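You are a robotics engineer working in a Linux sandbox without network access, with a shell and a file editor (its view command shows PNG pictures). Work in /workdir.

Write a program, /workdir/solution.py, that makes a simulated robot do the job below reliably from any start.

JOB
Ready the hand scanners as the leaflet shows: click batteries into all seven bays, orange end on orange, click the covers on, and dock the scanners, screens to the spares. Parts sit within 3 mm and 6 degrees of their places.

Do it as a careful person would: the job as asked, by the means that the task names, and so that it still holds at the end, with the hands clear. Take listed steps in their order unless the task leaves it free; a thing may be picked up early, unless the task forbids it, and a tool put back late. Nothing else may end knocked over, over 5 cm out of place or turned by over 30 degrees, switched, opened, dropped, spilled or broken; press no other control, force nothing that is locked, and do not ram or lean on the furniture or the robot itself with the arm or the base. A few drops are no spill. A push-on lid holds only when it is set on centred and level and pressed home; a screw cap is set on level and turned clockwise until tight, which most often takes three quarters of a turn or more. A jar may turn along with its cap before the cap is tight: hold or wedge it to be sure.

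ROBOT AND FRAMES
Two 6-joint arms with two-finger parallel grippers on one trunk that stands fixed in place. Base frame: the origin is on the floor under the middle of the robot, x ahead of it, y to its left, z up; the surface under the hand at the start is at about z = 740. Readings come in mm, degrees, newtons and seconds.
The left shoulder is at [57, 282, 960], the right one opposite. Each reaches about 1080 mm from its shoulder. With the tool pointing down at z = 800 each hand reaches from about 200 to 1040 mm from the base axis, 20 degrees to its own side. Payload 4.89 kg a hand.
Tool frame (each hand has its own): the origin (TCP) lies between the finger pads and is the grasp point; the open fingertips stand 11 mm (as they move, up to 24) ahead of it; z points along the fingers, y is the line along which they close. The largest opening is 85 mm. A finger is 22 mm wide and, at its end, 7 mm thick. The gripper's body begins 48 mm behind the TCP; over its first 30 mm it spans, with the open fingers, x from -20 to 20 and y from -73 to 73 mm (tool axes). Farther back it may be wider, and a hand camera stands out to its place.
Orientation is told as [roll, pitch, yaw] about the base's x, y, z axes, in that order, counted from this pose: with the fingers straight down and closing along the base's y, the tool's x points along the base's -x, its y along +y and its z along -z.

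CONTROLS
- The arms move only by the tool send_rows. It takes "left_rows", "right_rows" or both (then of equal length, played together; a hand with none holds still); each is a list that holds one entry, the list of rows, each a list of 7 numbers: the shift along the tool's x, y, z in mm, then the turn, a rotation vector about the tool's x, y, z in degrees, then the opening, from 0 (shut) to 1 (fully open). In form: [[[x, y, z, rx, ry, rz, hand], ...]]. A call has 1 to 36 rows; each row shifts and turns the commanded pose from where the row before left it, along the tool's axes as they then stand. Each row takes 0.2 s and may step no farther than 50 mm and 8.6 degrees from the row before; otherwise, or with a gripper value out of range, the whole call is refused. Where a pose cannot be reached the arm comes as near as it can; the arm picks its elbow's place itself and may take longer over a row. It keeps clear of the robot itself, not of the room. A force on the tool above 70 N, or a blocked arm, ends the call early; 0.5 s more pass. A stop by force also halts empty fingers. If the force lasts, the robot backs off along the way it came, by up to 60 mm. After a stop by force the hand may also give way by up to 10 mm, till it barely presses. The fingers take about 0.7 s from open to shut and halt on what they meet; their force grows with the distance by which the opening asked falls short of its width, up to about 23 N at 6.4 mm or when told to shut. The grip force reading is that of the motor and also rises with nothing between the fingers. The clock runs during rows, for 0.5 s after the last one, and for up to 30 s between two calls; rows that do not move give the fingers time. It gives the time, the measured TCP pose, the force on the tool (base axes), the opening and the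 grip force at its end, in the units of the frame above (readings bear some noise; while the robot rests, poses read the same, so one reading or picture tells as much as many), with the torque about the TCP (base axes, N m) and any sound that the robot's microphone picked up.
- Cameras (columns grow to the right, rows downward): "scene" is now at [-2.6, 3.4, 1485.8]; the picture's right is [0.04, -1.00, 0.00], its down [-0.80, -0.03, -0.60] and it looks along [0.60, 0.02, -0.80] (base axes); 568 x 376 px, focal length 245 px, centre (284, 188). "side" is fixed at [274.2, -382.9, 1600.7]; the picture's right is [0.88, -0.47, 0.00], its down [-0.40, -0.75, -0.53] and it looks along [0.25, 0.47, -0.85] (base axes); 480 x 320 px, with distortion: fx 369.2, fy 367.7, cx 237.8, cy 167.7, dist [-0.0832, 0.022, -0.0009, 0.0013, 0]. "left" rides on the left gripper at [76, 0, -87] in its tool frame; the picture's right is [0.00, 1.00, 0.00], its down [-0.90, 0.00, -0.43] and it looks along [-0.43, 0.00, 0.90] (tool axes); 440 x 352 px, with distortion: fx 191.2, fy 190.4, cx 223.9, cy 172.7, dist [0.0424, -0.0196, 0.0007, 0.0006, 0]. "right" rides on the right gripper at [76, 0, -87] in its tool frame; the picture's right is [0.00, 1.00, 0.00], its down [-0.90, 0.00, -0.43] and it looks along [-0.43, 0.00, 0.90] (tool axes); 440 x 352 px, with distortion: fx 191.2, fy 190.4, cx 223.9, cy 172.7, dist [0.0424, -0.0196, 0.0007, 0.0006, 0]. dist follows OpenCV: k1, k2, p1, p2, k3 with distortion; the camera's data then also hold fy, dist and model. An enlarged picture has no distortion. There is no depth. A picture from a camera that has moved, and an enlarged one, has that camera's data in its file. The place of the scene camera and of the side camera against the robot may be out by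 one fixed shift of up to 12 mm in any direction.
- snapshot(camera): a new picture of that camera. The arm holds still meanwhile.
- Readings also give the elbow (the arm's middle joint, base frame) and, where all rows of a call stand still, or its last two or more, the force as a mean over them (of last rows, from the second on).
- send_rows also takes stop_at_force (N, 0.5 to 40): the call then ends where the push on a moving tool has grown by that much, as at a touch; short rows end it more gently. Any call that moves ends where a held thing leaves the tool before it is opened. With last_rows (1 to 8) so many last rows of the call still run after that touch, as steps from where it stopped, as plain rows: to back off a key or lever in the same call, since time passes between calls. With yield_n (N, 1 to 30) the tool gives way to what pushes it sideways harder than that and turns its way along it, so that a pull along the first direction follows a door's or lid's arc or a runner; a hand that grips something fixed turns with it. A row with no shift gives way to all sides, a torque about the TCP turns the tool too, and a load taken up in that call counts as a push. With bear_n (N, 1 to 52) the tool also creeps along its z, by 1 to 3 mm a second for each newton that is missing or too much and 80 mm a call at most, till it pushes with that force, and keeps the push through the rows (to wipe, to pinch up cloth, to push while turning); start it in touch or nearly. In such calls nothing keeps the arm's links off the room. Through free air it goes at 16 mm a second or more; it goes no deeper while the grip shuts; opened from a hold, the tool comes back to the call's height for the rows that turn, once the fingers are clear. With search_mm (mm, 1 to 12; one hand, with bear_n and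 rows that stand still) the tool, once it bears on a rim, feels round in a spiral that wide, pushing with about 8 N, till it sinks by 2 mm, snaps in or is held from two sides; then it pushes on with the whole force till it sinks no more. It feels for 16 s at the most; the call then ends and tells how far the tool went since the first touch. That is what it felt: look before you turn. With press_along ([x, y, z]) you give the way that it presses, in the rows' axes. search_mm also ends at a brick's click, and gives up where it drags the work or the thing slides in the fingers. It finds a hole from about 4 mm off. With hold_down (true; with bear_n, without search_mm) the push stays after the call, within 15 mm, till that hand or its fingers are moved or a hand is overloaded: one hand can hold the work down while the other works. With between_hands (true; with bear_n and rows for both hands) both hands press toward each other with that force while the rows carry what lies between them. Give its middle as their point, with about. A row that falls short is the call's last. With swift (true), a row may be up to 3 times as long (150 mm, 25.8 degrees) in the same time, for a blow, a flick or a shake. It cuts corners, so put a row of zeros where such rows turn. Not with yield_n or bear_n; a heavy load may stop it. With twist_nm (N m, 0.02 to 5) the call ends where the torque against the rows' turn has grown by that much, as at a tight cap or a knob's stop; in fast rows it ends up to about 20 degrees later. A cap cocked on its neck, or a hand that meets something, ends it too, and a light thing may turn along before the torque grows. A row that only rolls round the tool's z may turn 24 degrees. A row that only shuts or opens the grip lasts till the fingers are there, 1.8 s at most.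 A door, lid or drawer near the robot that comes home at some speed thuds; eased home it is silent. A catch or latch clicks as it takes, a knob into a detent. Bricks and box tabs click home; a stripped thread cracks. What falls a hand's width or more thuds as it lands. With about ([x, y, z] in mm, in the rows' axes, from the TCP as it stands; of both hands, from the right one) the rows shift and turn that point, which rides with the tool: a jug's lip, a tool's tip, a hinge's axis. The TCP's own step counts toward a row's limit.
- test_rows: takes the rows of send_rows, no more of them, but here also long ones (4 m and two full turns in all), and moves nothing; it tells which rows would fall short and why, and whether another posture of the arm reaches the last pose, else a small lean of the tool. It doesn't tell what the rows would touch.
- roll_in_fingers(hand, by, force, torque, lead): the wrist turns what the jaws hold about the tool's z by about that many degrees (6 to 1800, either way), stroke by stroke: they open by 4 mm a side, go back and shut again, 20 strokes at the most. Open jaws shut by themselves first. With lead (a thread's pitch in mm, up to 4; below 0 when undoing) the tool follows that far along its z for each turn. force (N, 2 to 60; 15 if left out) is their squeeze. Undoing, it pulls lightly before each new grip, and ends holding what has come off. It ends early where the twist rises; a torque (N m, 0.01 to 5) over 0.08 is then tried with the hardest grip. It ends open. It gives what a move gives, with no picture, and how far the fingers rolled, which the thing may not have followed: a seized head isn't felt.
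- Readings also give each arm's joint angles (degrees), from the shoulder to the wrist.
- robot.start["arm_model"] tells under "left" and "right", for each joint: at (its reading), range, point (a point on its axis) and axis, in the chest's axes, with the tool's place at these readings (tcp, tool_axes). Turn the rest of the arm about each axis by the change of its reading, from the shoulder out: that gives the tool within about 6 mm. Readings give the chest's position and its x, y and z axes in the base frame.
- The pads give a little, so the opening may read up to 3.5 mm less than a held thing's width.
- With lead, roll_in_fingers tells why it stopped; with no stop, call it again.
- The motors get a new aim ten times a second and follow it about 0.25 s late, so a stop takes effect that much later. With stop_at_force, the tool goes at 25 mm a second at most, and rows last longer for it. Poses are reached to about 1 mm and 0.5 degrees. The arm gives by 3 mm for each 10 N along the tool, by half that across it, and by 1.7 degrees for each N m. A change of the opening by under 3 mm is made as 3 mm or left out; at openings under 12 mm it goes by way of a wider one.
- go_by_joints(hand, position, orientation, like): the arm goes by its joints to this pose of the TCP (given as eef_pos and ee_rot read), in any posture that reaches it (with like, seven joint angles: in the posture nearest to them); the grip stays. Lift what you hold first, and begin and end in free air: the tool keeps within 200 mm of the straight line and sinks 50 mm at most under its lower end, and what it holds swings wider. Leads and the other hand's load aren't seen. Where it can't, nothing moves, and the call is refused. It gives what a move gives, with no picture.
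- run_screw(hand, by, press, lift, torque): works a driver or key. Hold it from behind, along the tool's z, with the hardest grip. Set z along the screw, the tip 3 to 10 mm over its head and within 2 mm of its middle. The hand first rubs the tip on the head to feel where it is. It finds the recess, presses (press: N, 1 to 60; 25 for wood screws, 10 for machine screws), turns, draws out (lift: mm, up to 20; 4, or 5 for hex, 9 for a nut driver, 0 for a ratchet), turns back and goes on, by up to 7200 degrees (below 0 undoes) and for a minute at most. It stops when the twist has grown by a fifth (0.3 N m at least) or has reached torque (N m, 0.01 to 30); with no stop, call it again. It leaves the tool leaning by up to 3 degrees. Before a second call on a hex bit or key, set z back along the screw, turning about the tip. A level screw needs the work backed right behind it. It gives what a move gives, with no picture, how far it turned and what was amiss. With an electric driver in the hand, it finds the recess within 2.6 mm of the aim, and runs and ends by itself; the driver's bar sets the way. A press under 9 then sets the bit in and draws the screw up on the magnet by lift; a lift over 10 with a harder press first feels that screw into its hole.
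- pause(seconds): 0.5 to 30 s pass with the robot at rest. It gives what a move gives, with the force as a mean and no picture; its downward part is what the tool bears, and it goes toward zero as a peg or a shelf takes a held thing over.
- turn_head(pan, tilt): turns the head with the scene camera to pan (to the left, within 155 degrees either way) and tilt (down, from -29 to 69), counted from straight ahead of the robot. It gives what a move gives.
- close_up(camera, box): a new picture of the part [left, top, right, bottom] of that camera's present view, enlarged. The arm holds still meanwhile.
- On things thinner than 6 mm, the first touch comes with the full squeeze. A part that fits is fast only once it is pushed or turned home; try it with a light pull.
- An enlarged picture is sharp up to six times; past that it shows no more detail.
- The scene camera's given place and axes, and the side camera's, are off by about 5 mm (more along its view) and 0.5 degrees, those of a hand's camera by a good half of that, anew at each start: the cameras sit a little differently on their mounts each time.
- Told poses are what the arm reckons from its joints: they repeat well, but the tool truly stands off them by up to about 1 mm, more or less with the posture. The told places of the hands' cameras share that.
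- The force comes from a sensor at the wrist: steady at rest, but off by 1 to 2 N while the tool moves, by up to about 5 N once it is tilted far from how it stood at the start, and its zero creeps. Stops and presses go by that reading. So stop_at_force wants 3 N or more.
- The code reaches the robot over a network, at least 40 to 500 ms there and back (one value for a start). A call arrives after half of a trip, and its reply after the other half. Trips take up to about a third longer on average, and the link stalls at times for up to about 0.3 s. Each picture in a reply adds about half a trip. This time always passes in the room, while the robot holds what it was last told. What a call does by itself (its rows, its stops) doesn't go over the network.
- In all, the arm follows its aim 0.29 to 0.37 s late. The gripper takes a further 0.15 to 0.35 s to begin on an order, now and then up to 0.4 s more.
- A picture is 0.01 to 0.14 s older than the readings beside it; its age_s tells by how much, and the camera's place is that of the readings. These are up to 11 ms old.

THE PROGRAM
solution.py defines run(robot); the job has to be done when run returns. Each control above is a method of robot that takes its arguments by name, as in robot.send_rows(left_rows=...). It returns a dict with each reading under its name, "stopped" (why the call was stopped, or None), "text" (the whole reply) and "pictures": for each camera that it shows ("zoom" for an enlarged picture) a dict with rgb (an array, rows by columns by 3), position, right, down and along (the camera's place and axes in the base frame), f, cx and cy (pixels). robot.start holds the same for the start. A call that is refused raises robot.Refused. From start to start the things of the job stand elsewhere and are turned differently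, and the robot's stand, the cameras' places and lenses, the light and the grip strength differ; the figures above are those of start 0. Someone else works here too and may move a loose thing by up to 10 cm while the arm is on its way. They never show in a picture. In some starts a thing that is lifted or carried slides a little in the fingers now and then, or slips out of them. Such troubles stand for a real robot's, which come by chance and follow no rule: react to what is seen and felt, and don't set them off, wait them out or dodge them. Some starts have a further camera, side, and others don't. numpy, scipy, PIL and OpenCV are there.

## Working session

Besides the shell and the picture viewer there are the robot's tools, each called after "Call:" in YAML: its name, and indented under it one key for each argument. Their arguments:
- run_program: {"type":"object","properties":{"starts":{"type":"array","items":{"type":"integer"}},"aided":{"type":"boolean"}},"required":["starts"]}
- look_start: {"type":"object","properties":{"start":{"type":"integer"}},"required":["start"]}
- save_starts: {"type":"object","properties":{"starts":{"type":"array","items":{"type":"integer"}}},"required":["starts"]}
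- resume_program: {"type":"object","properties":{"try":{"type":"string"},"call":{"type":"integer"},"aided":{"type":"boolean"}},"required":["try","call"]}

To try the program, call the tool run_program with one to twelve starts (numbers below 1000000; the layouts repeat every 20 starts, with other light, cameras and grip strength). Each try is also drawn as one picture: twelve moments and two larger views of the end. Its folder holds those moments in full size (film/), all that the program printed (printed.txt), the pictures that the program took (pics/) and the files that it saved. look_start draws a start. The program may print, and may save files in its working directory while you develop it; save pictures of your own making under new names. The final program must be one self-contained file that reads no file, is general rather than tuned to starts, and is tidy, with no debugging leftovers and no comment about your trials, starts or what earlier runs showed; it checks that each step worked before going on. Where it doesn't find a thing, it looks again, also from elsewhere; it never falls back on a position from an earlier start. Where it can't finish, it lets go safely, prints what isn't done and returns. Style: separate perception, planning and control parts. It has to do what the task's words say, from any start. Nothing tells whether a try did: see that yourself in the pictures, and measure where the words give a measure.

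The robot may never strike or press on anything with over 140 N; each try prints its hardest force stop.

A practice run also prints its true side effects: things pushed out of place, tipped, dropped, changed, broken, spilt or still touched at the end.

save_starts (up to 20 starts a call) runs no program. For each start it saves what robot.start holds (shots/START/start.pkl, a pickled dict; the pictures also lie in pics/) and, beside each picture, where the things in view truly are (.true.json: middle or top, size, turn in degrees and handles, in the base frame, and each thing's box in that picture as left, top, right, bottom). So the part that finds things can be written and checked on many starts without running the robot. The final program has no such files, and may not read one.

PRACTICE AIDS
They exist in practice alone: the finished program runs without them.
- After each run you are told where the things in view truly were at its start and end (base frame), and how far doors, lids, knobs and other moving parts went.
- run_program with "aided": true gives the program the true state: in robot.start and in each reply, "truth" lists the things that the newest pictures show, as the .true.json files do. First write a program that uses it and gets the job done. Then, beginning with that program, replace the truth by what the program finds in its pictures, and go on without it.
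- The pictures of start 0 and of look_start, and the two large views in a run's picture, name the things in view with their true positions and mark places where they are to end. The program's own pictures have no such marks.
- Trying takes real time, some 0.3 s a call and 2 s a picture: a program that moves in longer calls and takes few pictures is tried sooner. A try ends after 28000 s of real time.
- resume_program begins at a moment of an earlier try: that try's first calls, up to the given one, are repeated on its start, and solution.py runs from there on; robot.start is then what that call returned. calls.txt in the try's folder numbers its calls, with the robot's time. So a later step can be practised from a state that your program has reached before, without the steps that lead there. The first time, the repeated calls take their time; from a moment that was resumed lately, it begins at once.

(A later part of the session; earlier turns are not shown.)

View /workdir/tmp/ov0.png

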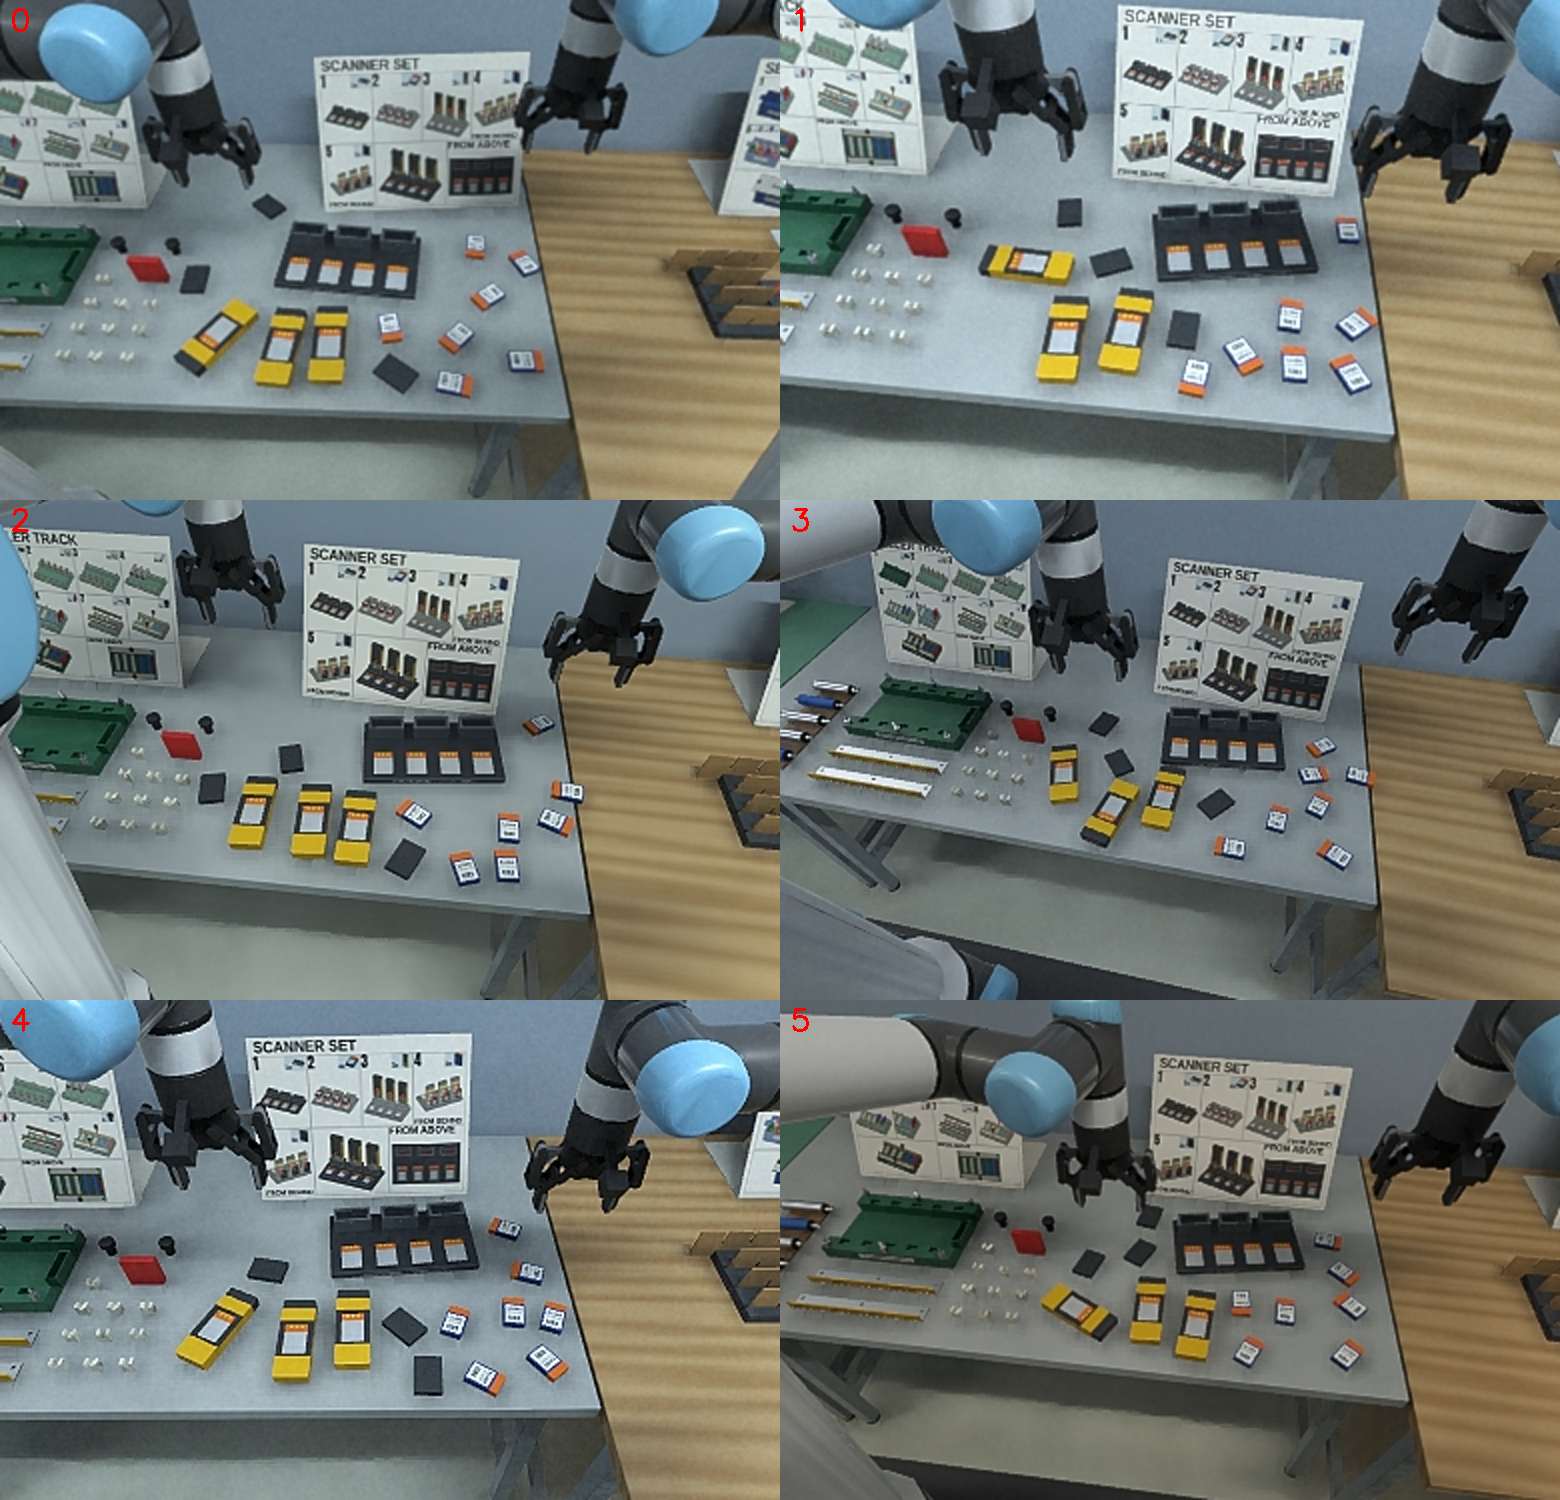

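View /workdir/tmp/ov1.png

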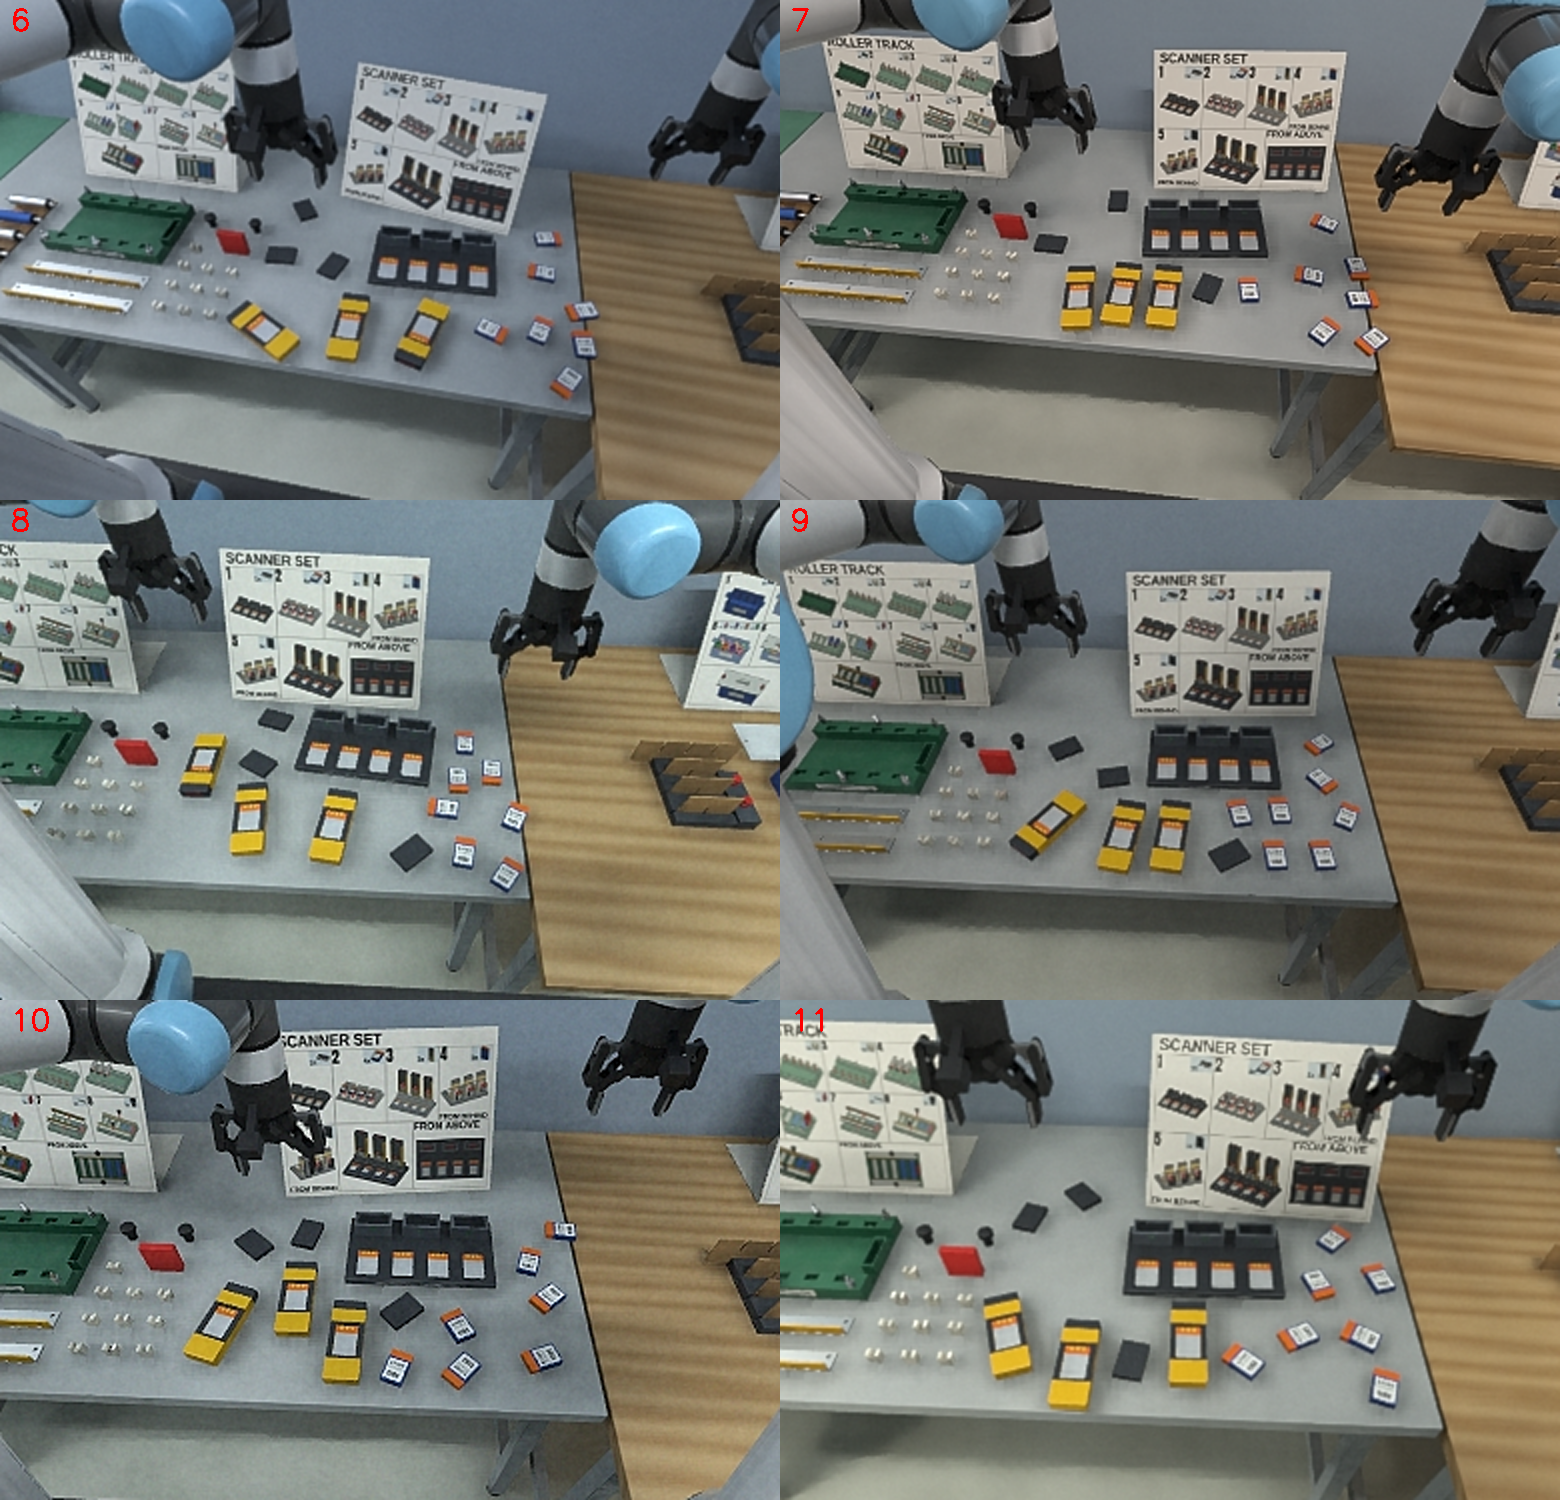

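View /workdir/tmp/ov2.png

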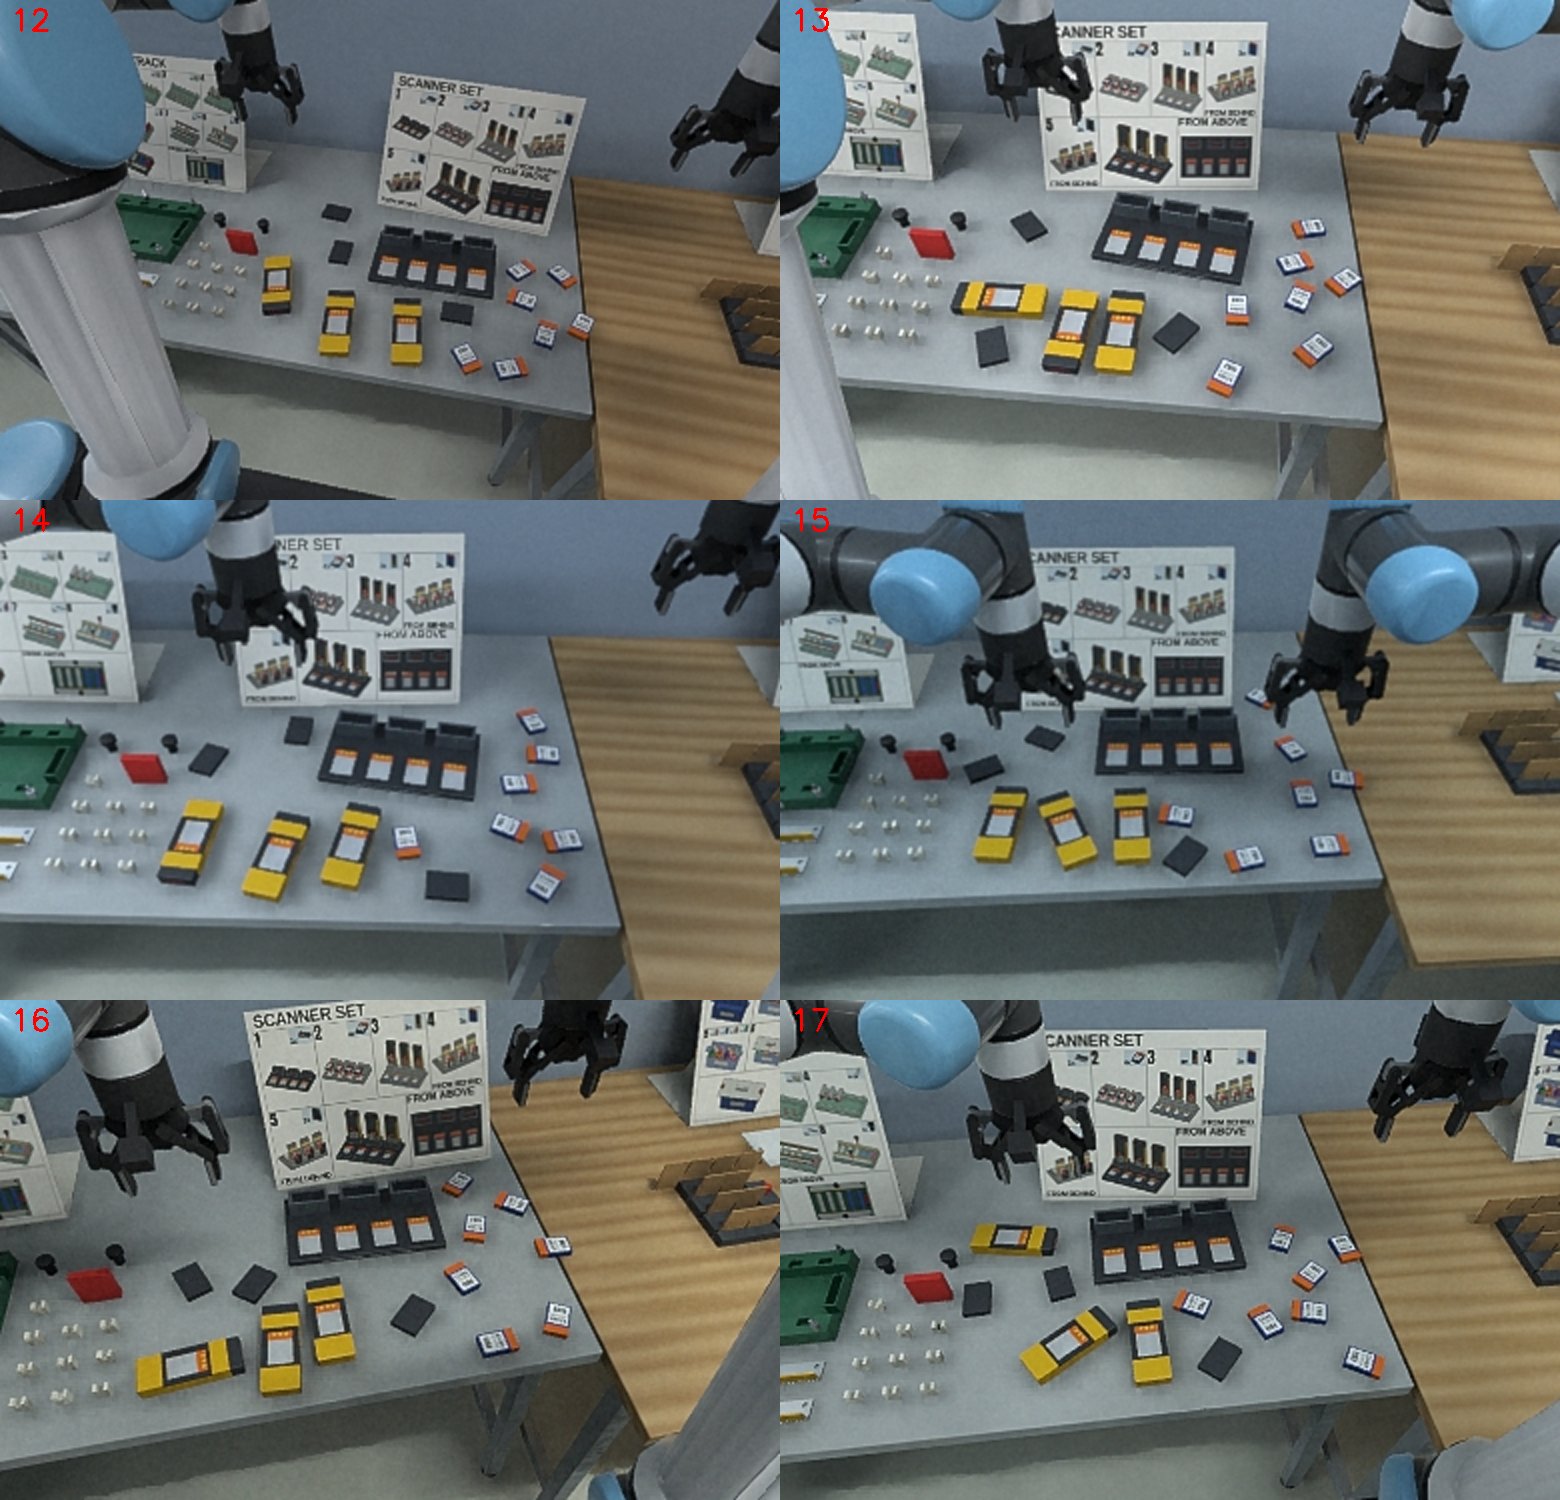

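```bash
cd /workdir; cat > lib0.py <<'EOF'
import numpy as np, cv2, pickle, math
from scipy.spatial.transform import Rotation as Rot
R0 = np.diag([-1., 1., -1.])
def rpy2R(r): return Rot.from_euler('xyz', r, degrees=True).as_matrix() @ R0
def R2rpy(R): return Rot.from_matrix(R @ R0).as_euler('xyz', degrees=True)
def down(yaw, pitch=0, roll=0): return rpy2R([roll, pitch, yaw])
class Bot:
    def __init__(s, robot):
        s.r = robot; s.last = robot.start; s.n = 0
        s.p = {h: np.array(s.last[h+'_eef_pos'], float) for h in ('left','right')}
        s.R = {h: rpy2R(s.last[h+'_ee_rot']) for h in ('left','right')}
        s.g = {h: min(1., s.last[h+'_grip_width']/85.) for h in ('left','right')}
    def pose(s, h): return np.array(s.last[h+'_eef_pos'], float), rpy2R(s.last[h+'_ee_rot'])
    def sync(s, h): s.p[h], s.R[h] = s.pose(h)
    def rows(s, h, p, R, g, step=40, turn=8):
        p0, Ra = s.p[h], s.R[h]
        rv = Rot.from_matrix(Ra.T @ R).as_rotvec()
        n = max(1, math.ceil(np.linalg.norm(p-p0)/step), math.ceil(np.degrees(np.linalg.norm(rv))/turn))
        out = []
        for i in range(n):
            Ri = Ra @ Rot.from_rotvec(rv*i/n).as_matrix()
            out.append([*map(float, Ri.T @ (p-p0)/n), *map(float, np.degrees(rv)/n), float(g)])
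        return out
    def move(s, h, p=None, R=None, g=None, step=40, turn=8, show=False, **kw):
        p = s.p[h] if p is None else np.array(p, float); R = s.R[h] if R is None else R
        g = s.g[h] if g is None else g
        rows = s.rows(h, p, R, g, step, turn)
        for i in range(0, len(rows), 36):
            s.last = s.r.send_rows(**{h+'_rows': [rows[i:i+36]]}, **kw)
            if s.last['stopped']: break
        s.p[h], s.R[h], s.g[h] = p, R, g
        if show: print(s.last['text'])
        s.log(h, p)
        if s.last['stopped']: s.sync(h)
        return s.last
    def log(s, h, p=None):
        L = s.last
        print(h, 't', L['time_s'], 'cmd', None if p is None else np.round(p,1).tolist(), 'at', L[h+'_eef_pos'], L[h+'_ee_rot'], 'F', L[h+'_force'], 'T', L[h+'_ft_torque'], 'w', L[h+'_grip_width'], L[h+'_gripper_force'], L['stopped'] or '', {k: v for k, v in L.items() if 'sound' in k or 'hear' in k} or '', list(L.get('pictures', {})))
    def save(s, name, pic):
        cv2.imwrite(name+'.png', pic['rgb'][..., ::-1]); pickle.dump(pic, open(name+'.pkl', 'wb'))
    def snap(s, cam, name):
        r = s.r.snapshot(camera=cam); pic = r['pictures'][cam]; s.save(name, pic); return pic
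    def zoom(s, cam, box, name):
        r = s.r.close_up(camera=cam, box=[int(b) for b in box]); pic = r['pictures']['zoom']; s.save(name, pic); print(name, pic['rgb'].shape, {k: v for k, v in pic.items() if k != 'rgb'}); return pic
EOF
cat lib0.py > solution.py; cat >> solution.py <<'EOF'
def run(robot):
    b = Bot(robot)
    print(dir(robot))
    b.zoom('scene', [245, 62, 360, 148], 'leaf')
    b.zoom('scene', [245, 68, 305, 108], 'leaf1')
    b.zoom('scene', [298, 68, 358, 108], 'leaf2')
    b.zoom('scene', [245, 106, 305, 146], 'leaf3')
    b.zoom('scene', [298, 106, 358, 146], 'leaf4')
    b.zoom('scene', [220, 140, 310, 200], 'cradle')
    b.zoom('scene', [170, 180, 270, 240], 'scan')
    b.move('left', [600, 110, 950], down(0), show=True)
    b.snap('left', 'l1')
    b.zoom('left', [110, 20, 330, 196], 'l1z')
    b.move('left', [620, 110, 1000], down(0, -50))
    b.snap('left', 'l2')
    b.move('left', [620, 110, 1000], down(0))
    b.move('left', [430, 205, 860], down(0), show=True)
    b.snap('left', 'l3')
    b.zoom('left', [110, 20, 330, 196], 'l3z')
    b.move('left', [585, 400, 900], down(0))
    b.move('left', [585, 400, 830], down(0))
    b.snap('left', 'l4')
    b.zoom('left', [110, 20, 330, 196], 'l4z')
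    b.move('right', [560, -159, 830], down(0))
    b.snap('right', 'r4')
    b.zoom('right', [110, 20, 330, 196], 'r4z')
    print(robot.start.get('truth'))
    print(b.last.get('truth'))
EOF
```

```text
(no output)
```

Call:
run_program:
  starts: [0]
  aided: true

```text
start 0: the program ran to its end; ended at 24 s after 23 calls; force stops 0; side effects: none; picture: runs/002_start0/film.png
truly, at the start (base frame, mm): charging cradle middle [639.0, 105.0, 762.0], turned -94.0 degrees; hand scanner middle [455.0, 322.0, 751.0], turned 59.0 degrees; hand scanner middle [439.0, 205.0, 751.0], turned -94.0 degrees; hand scanner middle [447.0, 124.0, 751.0], turned -88.0 degrees; scanner battery middle [647.0, -236.0, 746.0], turned -64.0 degrees; scanner battery middle [379.0, -88.0, 746.0], turned 169.0 degrees; scanner battery middle [561.0, -159.0, 746.0], turned 38.0 degrees; scanner battery middle [688.0, -144.0, 746.0], turned 84.0 degrees; scanner battery middle [485.0, 21.0, 746.0], turned 102.0 degrees; scanner battery middle [469.0, -96.0, 746.0], turned 47.0 degrees; scanner battery middle [425.0, -210.0, 746.0], turned -178.0 degrees; battery cover middle [586.0, 400.0, 746.0], turned -87.0 degrees; battery cover middle [795.0, 296.0, 746.0], turned -41.0 degrees; battery cover middle [396.0, 8.0, 746.0], turned 144.0 degrees; red end stop middle [585.0, 480.0, 771.0], turned 0.0 degrees; bearing block middle [517.0, 460.0, 751.0], turned -90.0 degrees
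truly, at the end (base frame, mm): charging cradle middle [639.0, 105.0, 762.0], turned -94.0 degrees; hand scanner middle [455.0, 322.0, 751.0], turned 59.0 degrees; hand scanner middle [439.0, 205.0, 751.0], turned -94.0 degrees; hand scanner middle [447.0, 124.0, 751.0], turned -88.0 degrees; scanner battery middle [647.0, -236.0, 746.0], turned -64.0 degrees; scanner battery middle [379.0, -88.0, 746.0], turned 169.0 degrees; scanner battery middle [561.0, -159.0, 746.0], turned 38.0 degrees; scanner battery middle [688.0, -144.0, 746.0], turned 84.0 degrees; scanner battery middle [485.0, 21.0, 746.0], turned 102.0 degrees; scanner battery middle [469.0, -96.0, 746.0], turned 47.0 degrees; scanner battery middle [425.0, -210.0, 746.0], turned -178.0 degrees; battery cover middle [586.0, 400.0, 746.0], turned -87.0 degrees; battery cover middle [795.0, 296.0, 746.0], turned -41.0 degrees; battery cover middle [396.0, 8.0, 746.0], turned 144.0 degrees; red end stop middle [585.0, 480.0, 771.0], turned 0.0 degrees; track thumb nut middle [659.0, 460.0, 756.0], turned -90.0 degrees
yaw': 0.0, 'tilt': 0, 'foot_top_z': [740.0, 803.0]}, {'name': 'bearing block', 'centre': [517.0, 460.0, 751.0], 'size': [20.0, 12.0, 22.0], 'yaw': -90.0, 'tilt': 0, 'foot_top_z': [740.0, 762.0]}]
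[{'name': 'charging cradle', 'centre': [639.0, 105.0, 762.0], 'size': [270.0, 155.0, 44.0], 'yaw': -94.0, 'tilt': 0, 'foot_top_z': [740.0, 784.0]}, {'name': 'hand scanner', 'centre': [455.0, 322.0, 751.0], 'size': [56.0, 150.0, 22.0], 'yaw': 59.0, 'tilt': 0, 'foot_top_z': [740.0, 762.0]}, {'name': 'hand scanner', 'centre': [439.0, 205.0, 751.0], 'size': [56.0, 150.0, 22.0], 'yaw': -94.0, 'tilt': 0, 'foot_top_z': [740.0, 762.0]}, {'name': 'hand scanner', 'centre': [447.0, 124.0, 751.0], 'size': [56.0, 150.0, 22.0], 'yaw': -88.0, 'tilt': 0, 'foot_top_z': [740.0, 762.0]}, {'name': 'scanner battery', 'centre': [647.0, -236.0, 746.0], 'size': [36.0, 56.0, 13.0], 'yaw': -64.0, 'tilt': 0, 'foot_top_z': [740.0, 753.0]}, {'name': 'scanner battery', 'centre': [379.0, -88.0, 746.0], 'size': [36.0, 56.0, 13.0], 'yaw': 169.0, 'tilt': 0, 'foot_top_z': [740.0, 753.0]}, {'name': 'scanner battery', 'centre': [561.0, -159.0, 746.0], 'size': [36.0, 56.0, 13.0], 'yaw': 38.0, 'tilt': 0, 'foot_top_z': [740.0, 753.0]}, {'name': 'scanner battery', 'centre': [688.0, -144.0, 746.0], 'size': [36.0, 56.0, 13.0], 'yaw': 84.0, 'tilt': 0, 'foot_top_z': [740.0, 753.0]}, {'name': 'scanner battery', 'centre': [485.0, 21.0, 746.0], 'size': [36.0, 56.0, 13.0], 'yaw': 102.0, 'tilt': 0, 'foot_top_z': [740.0, 753.0]}, {'name': 'scanner battery', 'centre': [469.0, -96.0, 746.0], 'size': [36.0, 56.0, 13.0], 'yaw': 47.0, 'tilt': 0, 'foot_top_z': [740.0, 753.0]}, {'name': 'scanner battery', 'centre': [425.0, -210.0, 746.0], 'size': [36.0, 56.0, 13.0], 'yaw': -178.0, 'tilt': 0, 'foot_top_z': [740.0, 753.0]}, {'name': 'battery cover', 'centre': [586.0, 400.0, 746.0], 'size': [44.0, 64.0, 12.0], 'yaw': -87.0, 'tilt': 0, 'foot_top_z': [740.0, 752.0]}, {'name': 'battery cover', 'centre': [795.0, 296.0, 746.0], 'size':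 [44.0, 64.0, 12.0], 'yaw': -41.0, 'tilt': 0, 'foot_top_z': [740.0, 752.0]}, {'name': 'battery cover', 'centre': [396.0, 8.0, 746.0], 'size': [44.0, 64.0, 12.0], 'yaw': 144.0, 'tilt': 0, 'foot_top_z': [740.0, 752.0]}, {'name': 'red end stop', 'centre': [585.0, 480.0, 771.0], 'size': [14.0, 60.0, 63.0], 'yaw': 0.0, 'tilt': 0, 'foot_top_z': [740.0, 803.0]}, {'name': 'track thumb nut', 'centre': [659.0, 460.0, 756.0], 'size': [27.0, 27.0, 32.0], 'yaw': -90.0, 'tilt': 0, 'foot_top_z': [740.0, 772.0]}]
```

```bash
cd /workdir; ls -R runs/002_start0 | head -80; head -c 7000 runs/002_start0/printed.txt; cat runs/002_start0/calls.txt
```

```text
runs/002_start0:
calls.txt
cradle.pkl
cradle.png
film
film.png
l1.pkl
l1.png
l1z.pkl
l1z.png
l2.pkl
l2.png
l3.pkl
l3.png
l3z.pkl
l3z.png
l4.pkl
l4.png
l4z.pkl
l4z.png
leaf.pkl
leaf.png
leaf1.pkl
leaf1.png
leaf2.pkl
leaf2.png
leaf3.pkl
leaf3.png
leaf4.pkl
leaf4.png
pics
printed.txt
r4.pkl
r4.png
r4z.pkl
r4z.png
scan.pkl
scan.png
solution.py

runs/002_start0/film:
00_0s.png
01_0s.png
02_6s.png
03_6s.png
04_12s.png
05_12s.png
06_18s.png
07_18s.png
08_23s.png
09_23s.png
10_24s.png
11_24s.png

runs/002_start0/pics:
000_left.json
000_left.png
000_right.json
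000_right.png
000_scene.json
000_scene.png
000_side.json
000_side.png
001_zoom.json
001_zoom.png
002_zoom.json
002_zoom.png
003_zoom.json
003_zoom.png
004_zoom.json
004_zoom.png
005_zoom.json
005_zoom.png
006_zoom.json
006_zoom.png
007_zoom.json
007_zoom.png
010_left.json
010_left.png
011_zoom.json
['Refused', '__class__', '__delattr__', '__dict__', '__dir__', '__doc__', '__eq__', '__firstlineno__', '__format__', '__ge__', '__getattr__', '__getattribute__', '__getstate__', '__gt__', '__hash__', '__init__', '__init_subclass__', '__le__', '__lt__', '__module__', '__ne__', '__new__', '__reduce__', '__reduce_ex__', '__repr__', '__setattr__', '__sizeof__', '__static_attributes__', '__str__', '__subclasshook__', '__weakref__', '_answer', '_n', 'start']
leaf (376, 568, 3) {'position': array([  -2.6,    3.4, 1485.8]), 'right': array([ 0.0405, -0.9992,  0.    ]), 'down': array([-0.7979, -0.0324, -0.6019]), 'along': array([ 0.6014,  0.0244, -0.7986]), 'f': 1069.2, 'cx': 203.1, 'cy': 550.9, 'age_s': 0.039}
leaf1 (376, 568, 3) {'position': array([  -2.6,    3.4, 1485.8]), 'right': array([ 0.0405, -0.9992,  0.    ]), 'down': array([-0.7979, -0.0324, -0.6019]), 'along': array([ 0.6014,  0.0244, -0.7986]), 'f': 2298.8, 'cx': 368.6, 'cy': 1128.0, 'age_s': 0.05}
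leaf2 (376, 568, 3) {'position': array([  -2.6,    3.4, 1485.8]), 'right': array([ 0.0405, -0.9992,  0.    ]), 'down': array([-0.7979, -0.0324, -0.6019]), 'along': array([ 0.6014,  0.0244, -0.7986]), 'f': 2298.8, 'cx': -129.6, 'cy': 1128.0, 'age_s': 0.031}
leaf3 (376, 568, 3) {'position': array([  -2.6,    3.4, 1485.8]), 'right': array([ 0.0405, -0.9992,  0.    ]), 'down': array([-0.7979, -0.0324, -0.6019]), 'along': array([ 0.6014,  0.0244, -0.7986]), 'f': 2298.8, 'cx': 368.6, 'cy': 770.8, 'age_s': 0.023}
leaf4 (376, 568, 3) {'position': array([  -2.6,    3.4, 1485.8]), 'right': array([ 0.0405, -0.9992,  0.    ]), 'down': array([-0.7979, -0.0324, -0.6019]), 'along': array([ 0.6014,  0.0244, -0.7986]), 'f': 2298.8, 'cx': -129.6, 'cy': 770.8, 'age_s': 0.047}
cradle (376, 568, 3) {'position': array([  -2.6,    3.4, 1485.8]), 'right': array([ 0.0405, -0.9992,  0.    ]), 'down': array([-0.7979, -0.0324, -0.6019]), 'along': array([ 0.6014,  0.0244, -0.7986]), 'f': 1532.5, 'cx': 403.1, 'cy': 300.8, 'age_s': 0.052}
scan (376, 568, 3) {'position': array([  -2.6,    3.4, 1485.8]), 'right': array([ 0.0405, -0.9992,  0.    ]), 'down': array([-0.7979, -0.0324, -0.6019]), 'along': array([ 0.6014,  0.0244, -0.7986]), 'f': 1389.1, 'cx': 647.5, 'cy': 63.0, 'age_s': 0.033}
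time_s: 5.7
left_eef_pos: [599.6, 109.8, 950.2]
left_ee_rot: [0.1, 0.1, 0.0]
left_force: [-0.3, 0.2, 0.0]
left_ft_torque: [-0.05, -0.02, -0.01]
left_grip_width: 85.2
left_gripper_force: 0.1
left_joint angles: [17.5, 21.0, 0.0, 93.7, 114.6, 90.1, 17.5]
left_elbow: [203.0, 366.9, 1357.2]
right_eef_pos: [637.7, -227.0, 1024.9]
right_ee_rot: [0.0, 0.0, 0.0]
right_force: [-0.2, -0.4, -0.6]
right_ft_torque: [0.07, -0.02, -0.01]
right_grip_width: 85.2
right_gripper_force: 0.0
right_joint angles: [5.8, 15.8, 0.0, 89.2, 105.0, 90.0, 5.8]
right_elbow: [174.9, -401.3, 1368.9]
left joints allow a turn about the tool's z of: [190.0, -150.0]
chest position: [0.1, 0.1, 960.0]
chest axes: [[1.0, -0.0001, 0.0], [0.0001, 1.0, 0.0], [0.0, 0.0, 1.0]]
head pan, tilt: [2.3, 53.0]
left t 5.7 cmd [600.0, 110.0, 950.0] at [599.6, 109.8, 950.2] [0.1, 0.1, 0.0] F [-0.3, 0.2, 0.0] T [-0.05, -0.02, -0.01] w 85.2 0.1   []
l1z (351, 440, 3) {'position': array([ 523. ,  110.1, 1037. ]), 'right': array([-2.6e-03,  1.0e+00, -3.0e-04]), 'down': array([0.903 , 0.0024, 0.4297]), 'along': array([ 4.297e-01,  9.000e-04, -9.030e-01]), 'f': 385.2, 'cx': 227.8, 'cy': 303.6, 'age_s': 0.023}
left t 9.2 cmd [620.0, 110.0, 1000.0] at [619.4, 109.9, 1000.1] [0.2, -50.0, -0.4] F [-1.2, -0.4, 0.4] T [0.01, -0.05, 0.02] w 85.2 0.0   []
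left t 12.1 cmd [620.0, 110.0, 1000.0] at [619.7, 110.0, 999.9] [-0.1, 0.1, -0.1] F [0.1, 0.3, -0.3] T [-0.05, 0.02, 0.0] w 85.2 0.1   []
time_s: 14.5
left_eef_pos: [430.4, 205.6, 860.4]
left_ee_rot: [-0.2, 0.0, 0.0]
left_force: [0.2, -0.2, -0.1]
left_ft_torque: [0.04, 0.04, 0.0]
left_grip_width: 85.2
left_gripper_force: 0.0
left_joint angles: [11.7, 4.5, 0.0, 131.4, 136.0, 89.9, 11.7]
left_elbow: [91.1, 406.2, 1384.0]
right_eef_pos: [637.8, -226.8, 1024.8]
right_ee_rot: [0.0, 0.1, 0.0]
right_force: [0.2, 0.1, -0.1]
right_ft_torque: [-0.01, 0.02, 0.0]
right_grip_width: 85.2
right_gripper_force: 0.0
right_joint angles: [5.8, 15.8, 0.0, 89.2, 105.0, 90.0, 5.8]
right_elbow: [174.9, -401.3, 1368.9]
left joints allow a turn about the tool's z of: [180.0, -160.0]
chest position: [0.1, 0.1, 960.0]
chest axes: [[1.0, 0.0001, -0.0001], [-0.0001, 1.0, 0.0], [0.0001, 0.0, 1.0]]
head pan, tilt: [2.3, 53.0]
left t 14.5 cmd [430.0, 205.0, 860.0] at [430.4, 205.6, 860.4] [-0.2, 0.0, 0.0] F [0.2, -0.2, -0.1] T [0.04, 0.04, 0.0] w 85.2 0.0   []
l3z (351, 440, 3) {'position': array([354.3, 205.3, 946.8]), 'right': array([-8.e-04,  1.e+00, -7.e-04]), 'down': array([0.9032, 0.001 , 0.4291]), 'along': array([ 4.291e-01, -3.000e-04, -9.032e-01]), 'f': 385.2, 'cx': 227.8, 'cy': 303.6, 'age_s': 0.032}
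left t 18.0 cmd [585.0, 400.0, 900.0] at [585.4, 401.6, 899.5] [-0.2, 0.2, -0.1] F [0.2, 0.0, -0.2] T [0.01, 0.03, 0.01] w 85.2 0.0   []
left t 19.4 cmd [585.0, 400.0, 830.0] at [585.0, 400.9, 829.9] [-0.1, 0.2, -0.1] F [-0.8, -0.5, -0.5] T [0.07, -0.1, 0.0] w 85.2 0.1   []
l4z (351, 440, 3) {'position': array([508.5, 401. , 916.6]), 'right': array([-8.0e-04,  1.0e+00, -1.4e-03]), 'down': array([0.9031, 0.0013, 0.4293]), 'along': array([ 4.293e-01, -9.000e-04, -9.031e-01]), 'f': 385.2, 'cx': 227.8, 'cy': 303.6, 'age_s': 0.023}
right t 22.7 cmd [560.0, -159.0, 830.0] at [559.8, -159.1, 829.4] [-0.1, 0.1, 0.0] F [0.9, 0.1, 0.1] T [0.02, 0.11, 0.0] w 85.2 0.1   []
r4z (351, 440, 3) {'position': array([ 484.3, -158. ,  917. ]), 'right': array([-1.8e-03,  1.0e+00, -4.0e-04]), 'down': array([0.903 , 0.0017, 0.4298]), 'along': array([ 4.298e-01,  4.000e-04, -9.030e-01]), 'f': 385.2, 'cx': 227.8, 'cy': 303.6, 'age_s': 0.026}
[{'name': 'charging cradle', 'centre': [639.0, 105.0, 762.0], 'size': [270.0, 155.0, 44.0], 'yaw': -94.0, 'tilt': 0, 'foot_top_z': [740.0, 784.0]}, {'name': 'hand scanner', 'centre': [455.0, 322.0, 751.0], 'size': [56.0, 150.0, 22.0], 'yaw': 59.0, 'tilt': 0, 'foot_top_z': [740.0, 762.0]}, {'name': 'hand scanner', 'centre': [439.0, 205.0, 751.0], 'size': [56.0, 150.0, 22.0], 'yaw': -94.0, 'tilt': 0, 'foot_top_z': [740.0, 762.0]}, {'name': 'hand scanner', 'centre': [447.0, 124.0, 751.0], 'size': [56.0, 150.0, 22.0], 'yaw': -88.0, 'tilt': 0, 'foot_top_z': [740.0, 762.0]}, {'name': 'scanner battery', 'centre': [647.0, -236.0, 746.0], 'size': [36.0, 56.0, 13.0], 'yaw': -64.0, 'tilt': 0, 'foot_top_z': [740.0, 753.0]}, {'name': 'scanner battery', 'centre': [379.0, -88.0, 746.0], 'size': [36.0, 56.0, 13.0], 'yaw': 169.0, 'tilt': 0, 'foot_top_z': [740.0, 753.0]}, {'name':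 'scanner battery', 'centre': [561.0, -159.0, 746.0], 'size': [36.0, 56.0, 13.0], 'yaw': 38.0, 'tilt': 0, 'foot_top_z': [740.0, 753.0]}, {'name': 'scanner battery', 'centre': [688.0, -144.0, 746.0], 'size': [36.0, 56.0, 13.0], 'yaw': 84.0, 'tilt': 0, 'foot_top_z': [740.0, 753.0]}, {'name': 'scanner battery', 'centre': [485.0, 21.0, 746.0], 's1 0.2 s close_up
2 0.8 s close_up
3 1.3 s close_up
4 1.9 s close_up
5 2.5 s close_up
6 3.0 s close_up
7 3.5 s close_up
8 5.7 s send_rows
9 6.1 s snapshot
10 6.6 s close_up
11 9.2 s send_rows
12 9.6 s snapshot
13 12.1 s send_rows
14 14.5 s send_rows
15 14.9 s snapshot
16 15.4 s close_up
17 18.0 s send_rows
18 19.4 s send_rows
19 19.8 s snapshot
20 20.4 s close_up
21 22.7 s send_rows
22 23.1 s snapshot
23 23.7 s close_up
```

```bash
cd /workdir; cat > mont.py <<'EOF'
import sys, cv2, numpy as np
# mont.py out cols scale files...
out, cols, sc = sys.argv[1], int(sys.argv[2]), float(sys.argv[3])
ims=[cv2.imread(f) for f in sys.argv[4:]]
ims=[cv2.resize(i,None,fx=sc,fy=sc,interpolation=cv2.INTER_CUBIC if sc>1 else cv2.INTER_AREA) for i in ims]
H=max(i.shape[0] for i in ims); W=max(i.shape[1] for i in ims)
rows=-(-len(ims)//cols)
M=np.zeros((H*rows,W*cols,3),np.uint8)
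for k,(i,f) in enumerate(zip(ims,sys.argv[4:])):
    i=i.copy(); cv2.putText(i,f.split('/')[-1][:-4],(4,14),0,0.5,(0,255,0),1)
    M[k//cols*H:k//cols*H+i.shape[0],k%cols*W:k%cols*W+i.shape[1]]=i
cv2.imwrite(out,M)
EOF
d=runs/002_start0; python3 mont.py tmp/a.png 2 1.4 $d/leaf1.png $d/leaf2.png $d/leaf3.png $d/leaf4.png $d/cradle.png $d/scan.png;  python3 mont.py tmp/b.png 3 1.3 $d/l1.png $d/l1z.png $d/l2.png $d/l3.png $d/l3z.png $d/l4.png $d/l4z.png $d/r4.png $d/r4z.png
```

```text
(no output)
```

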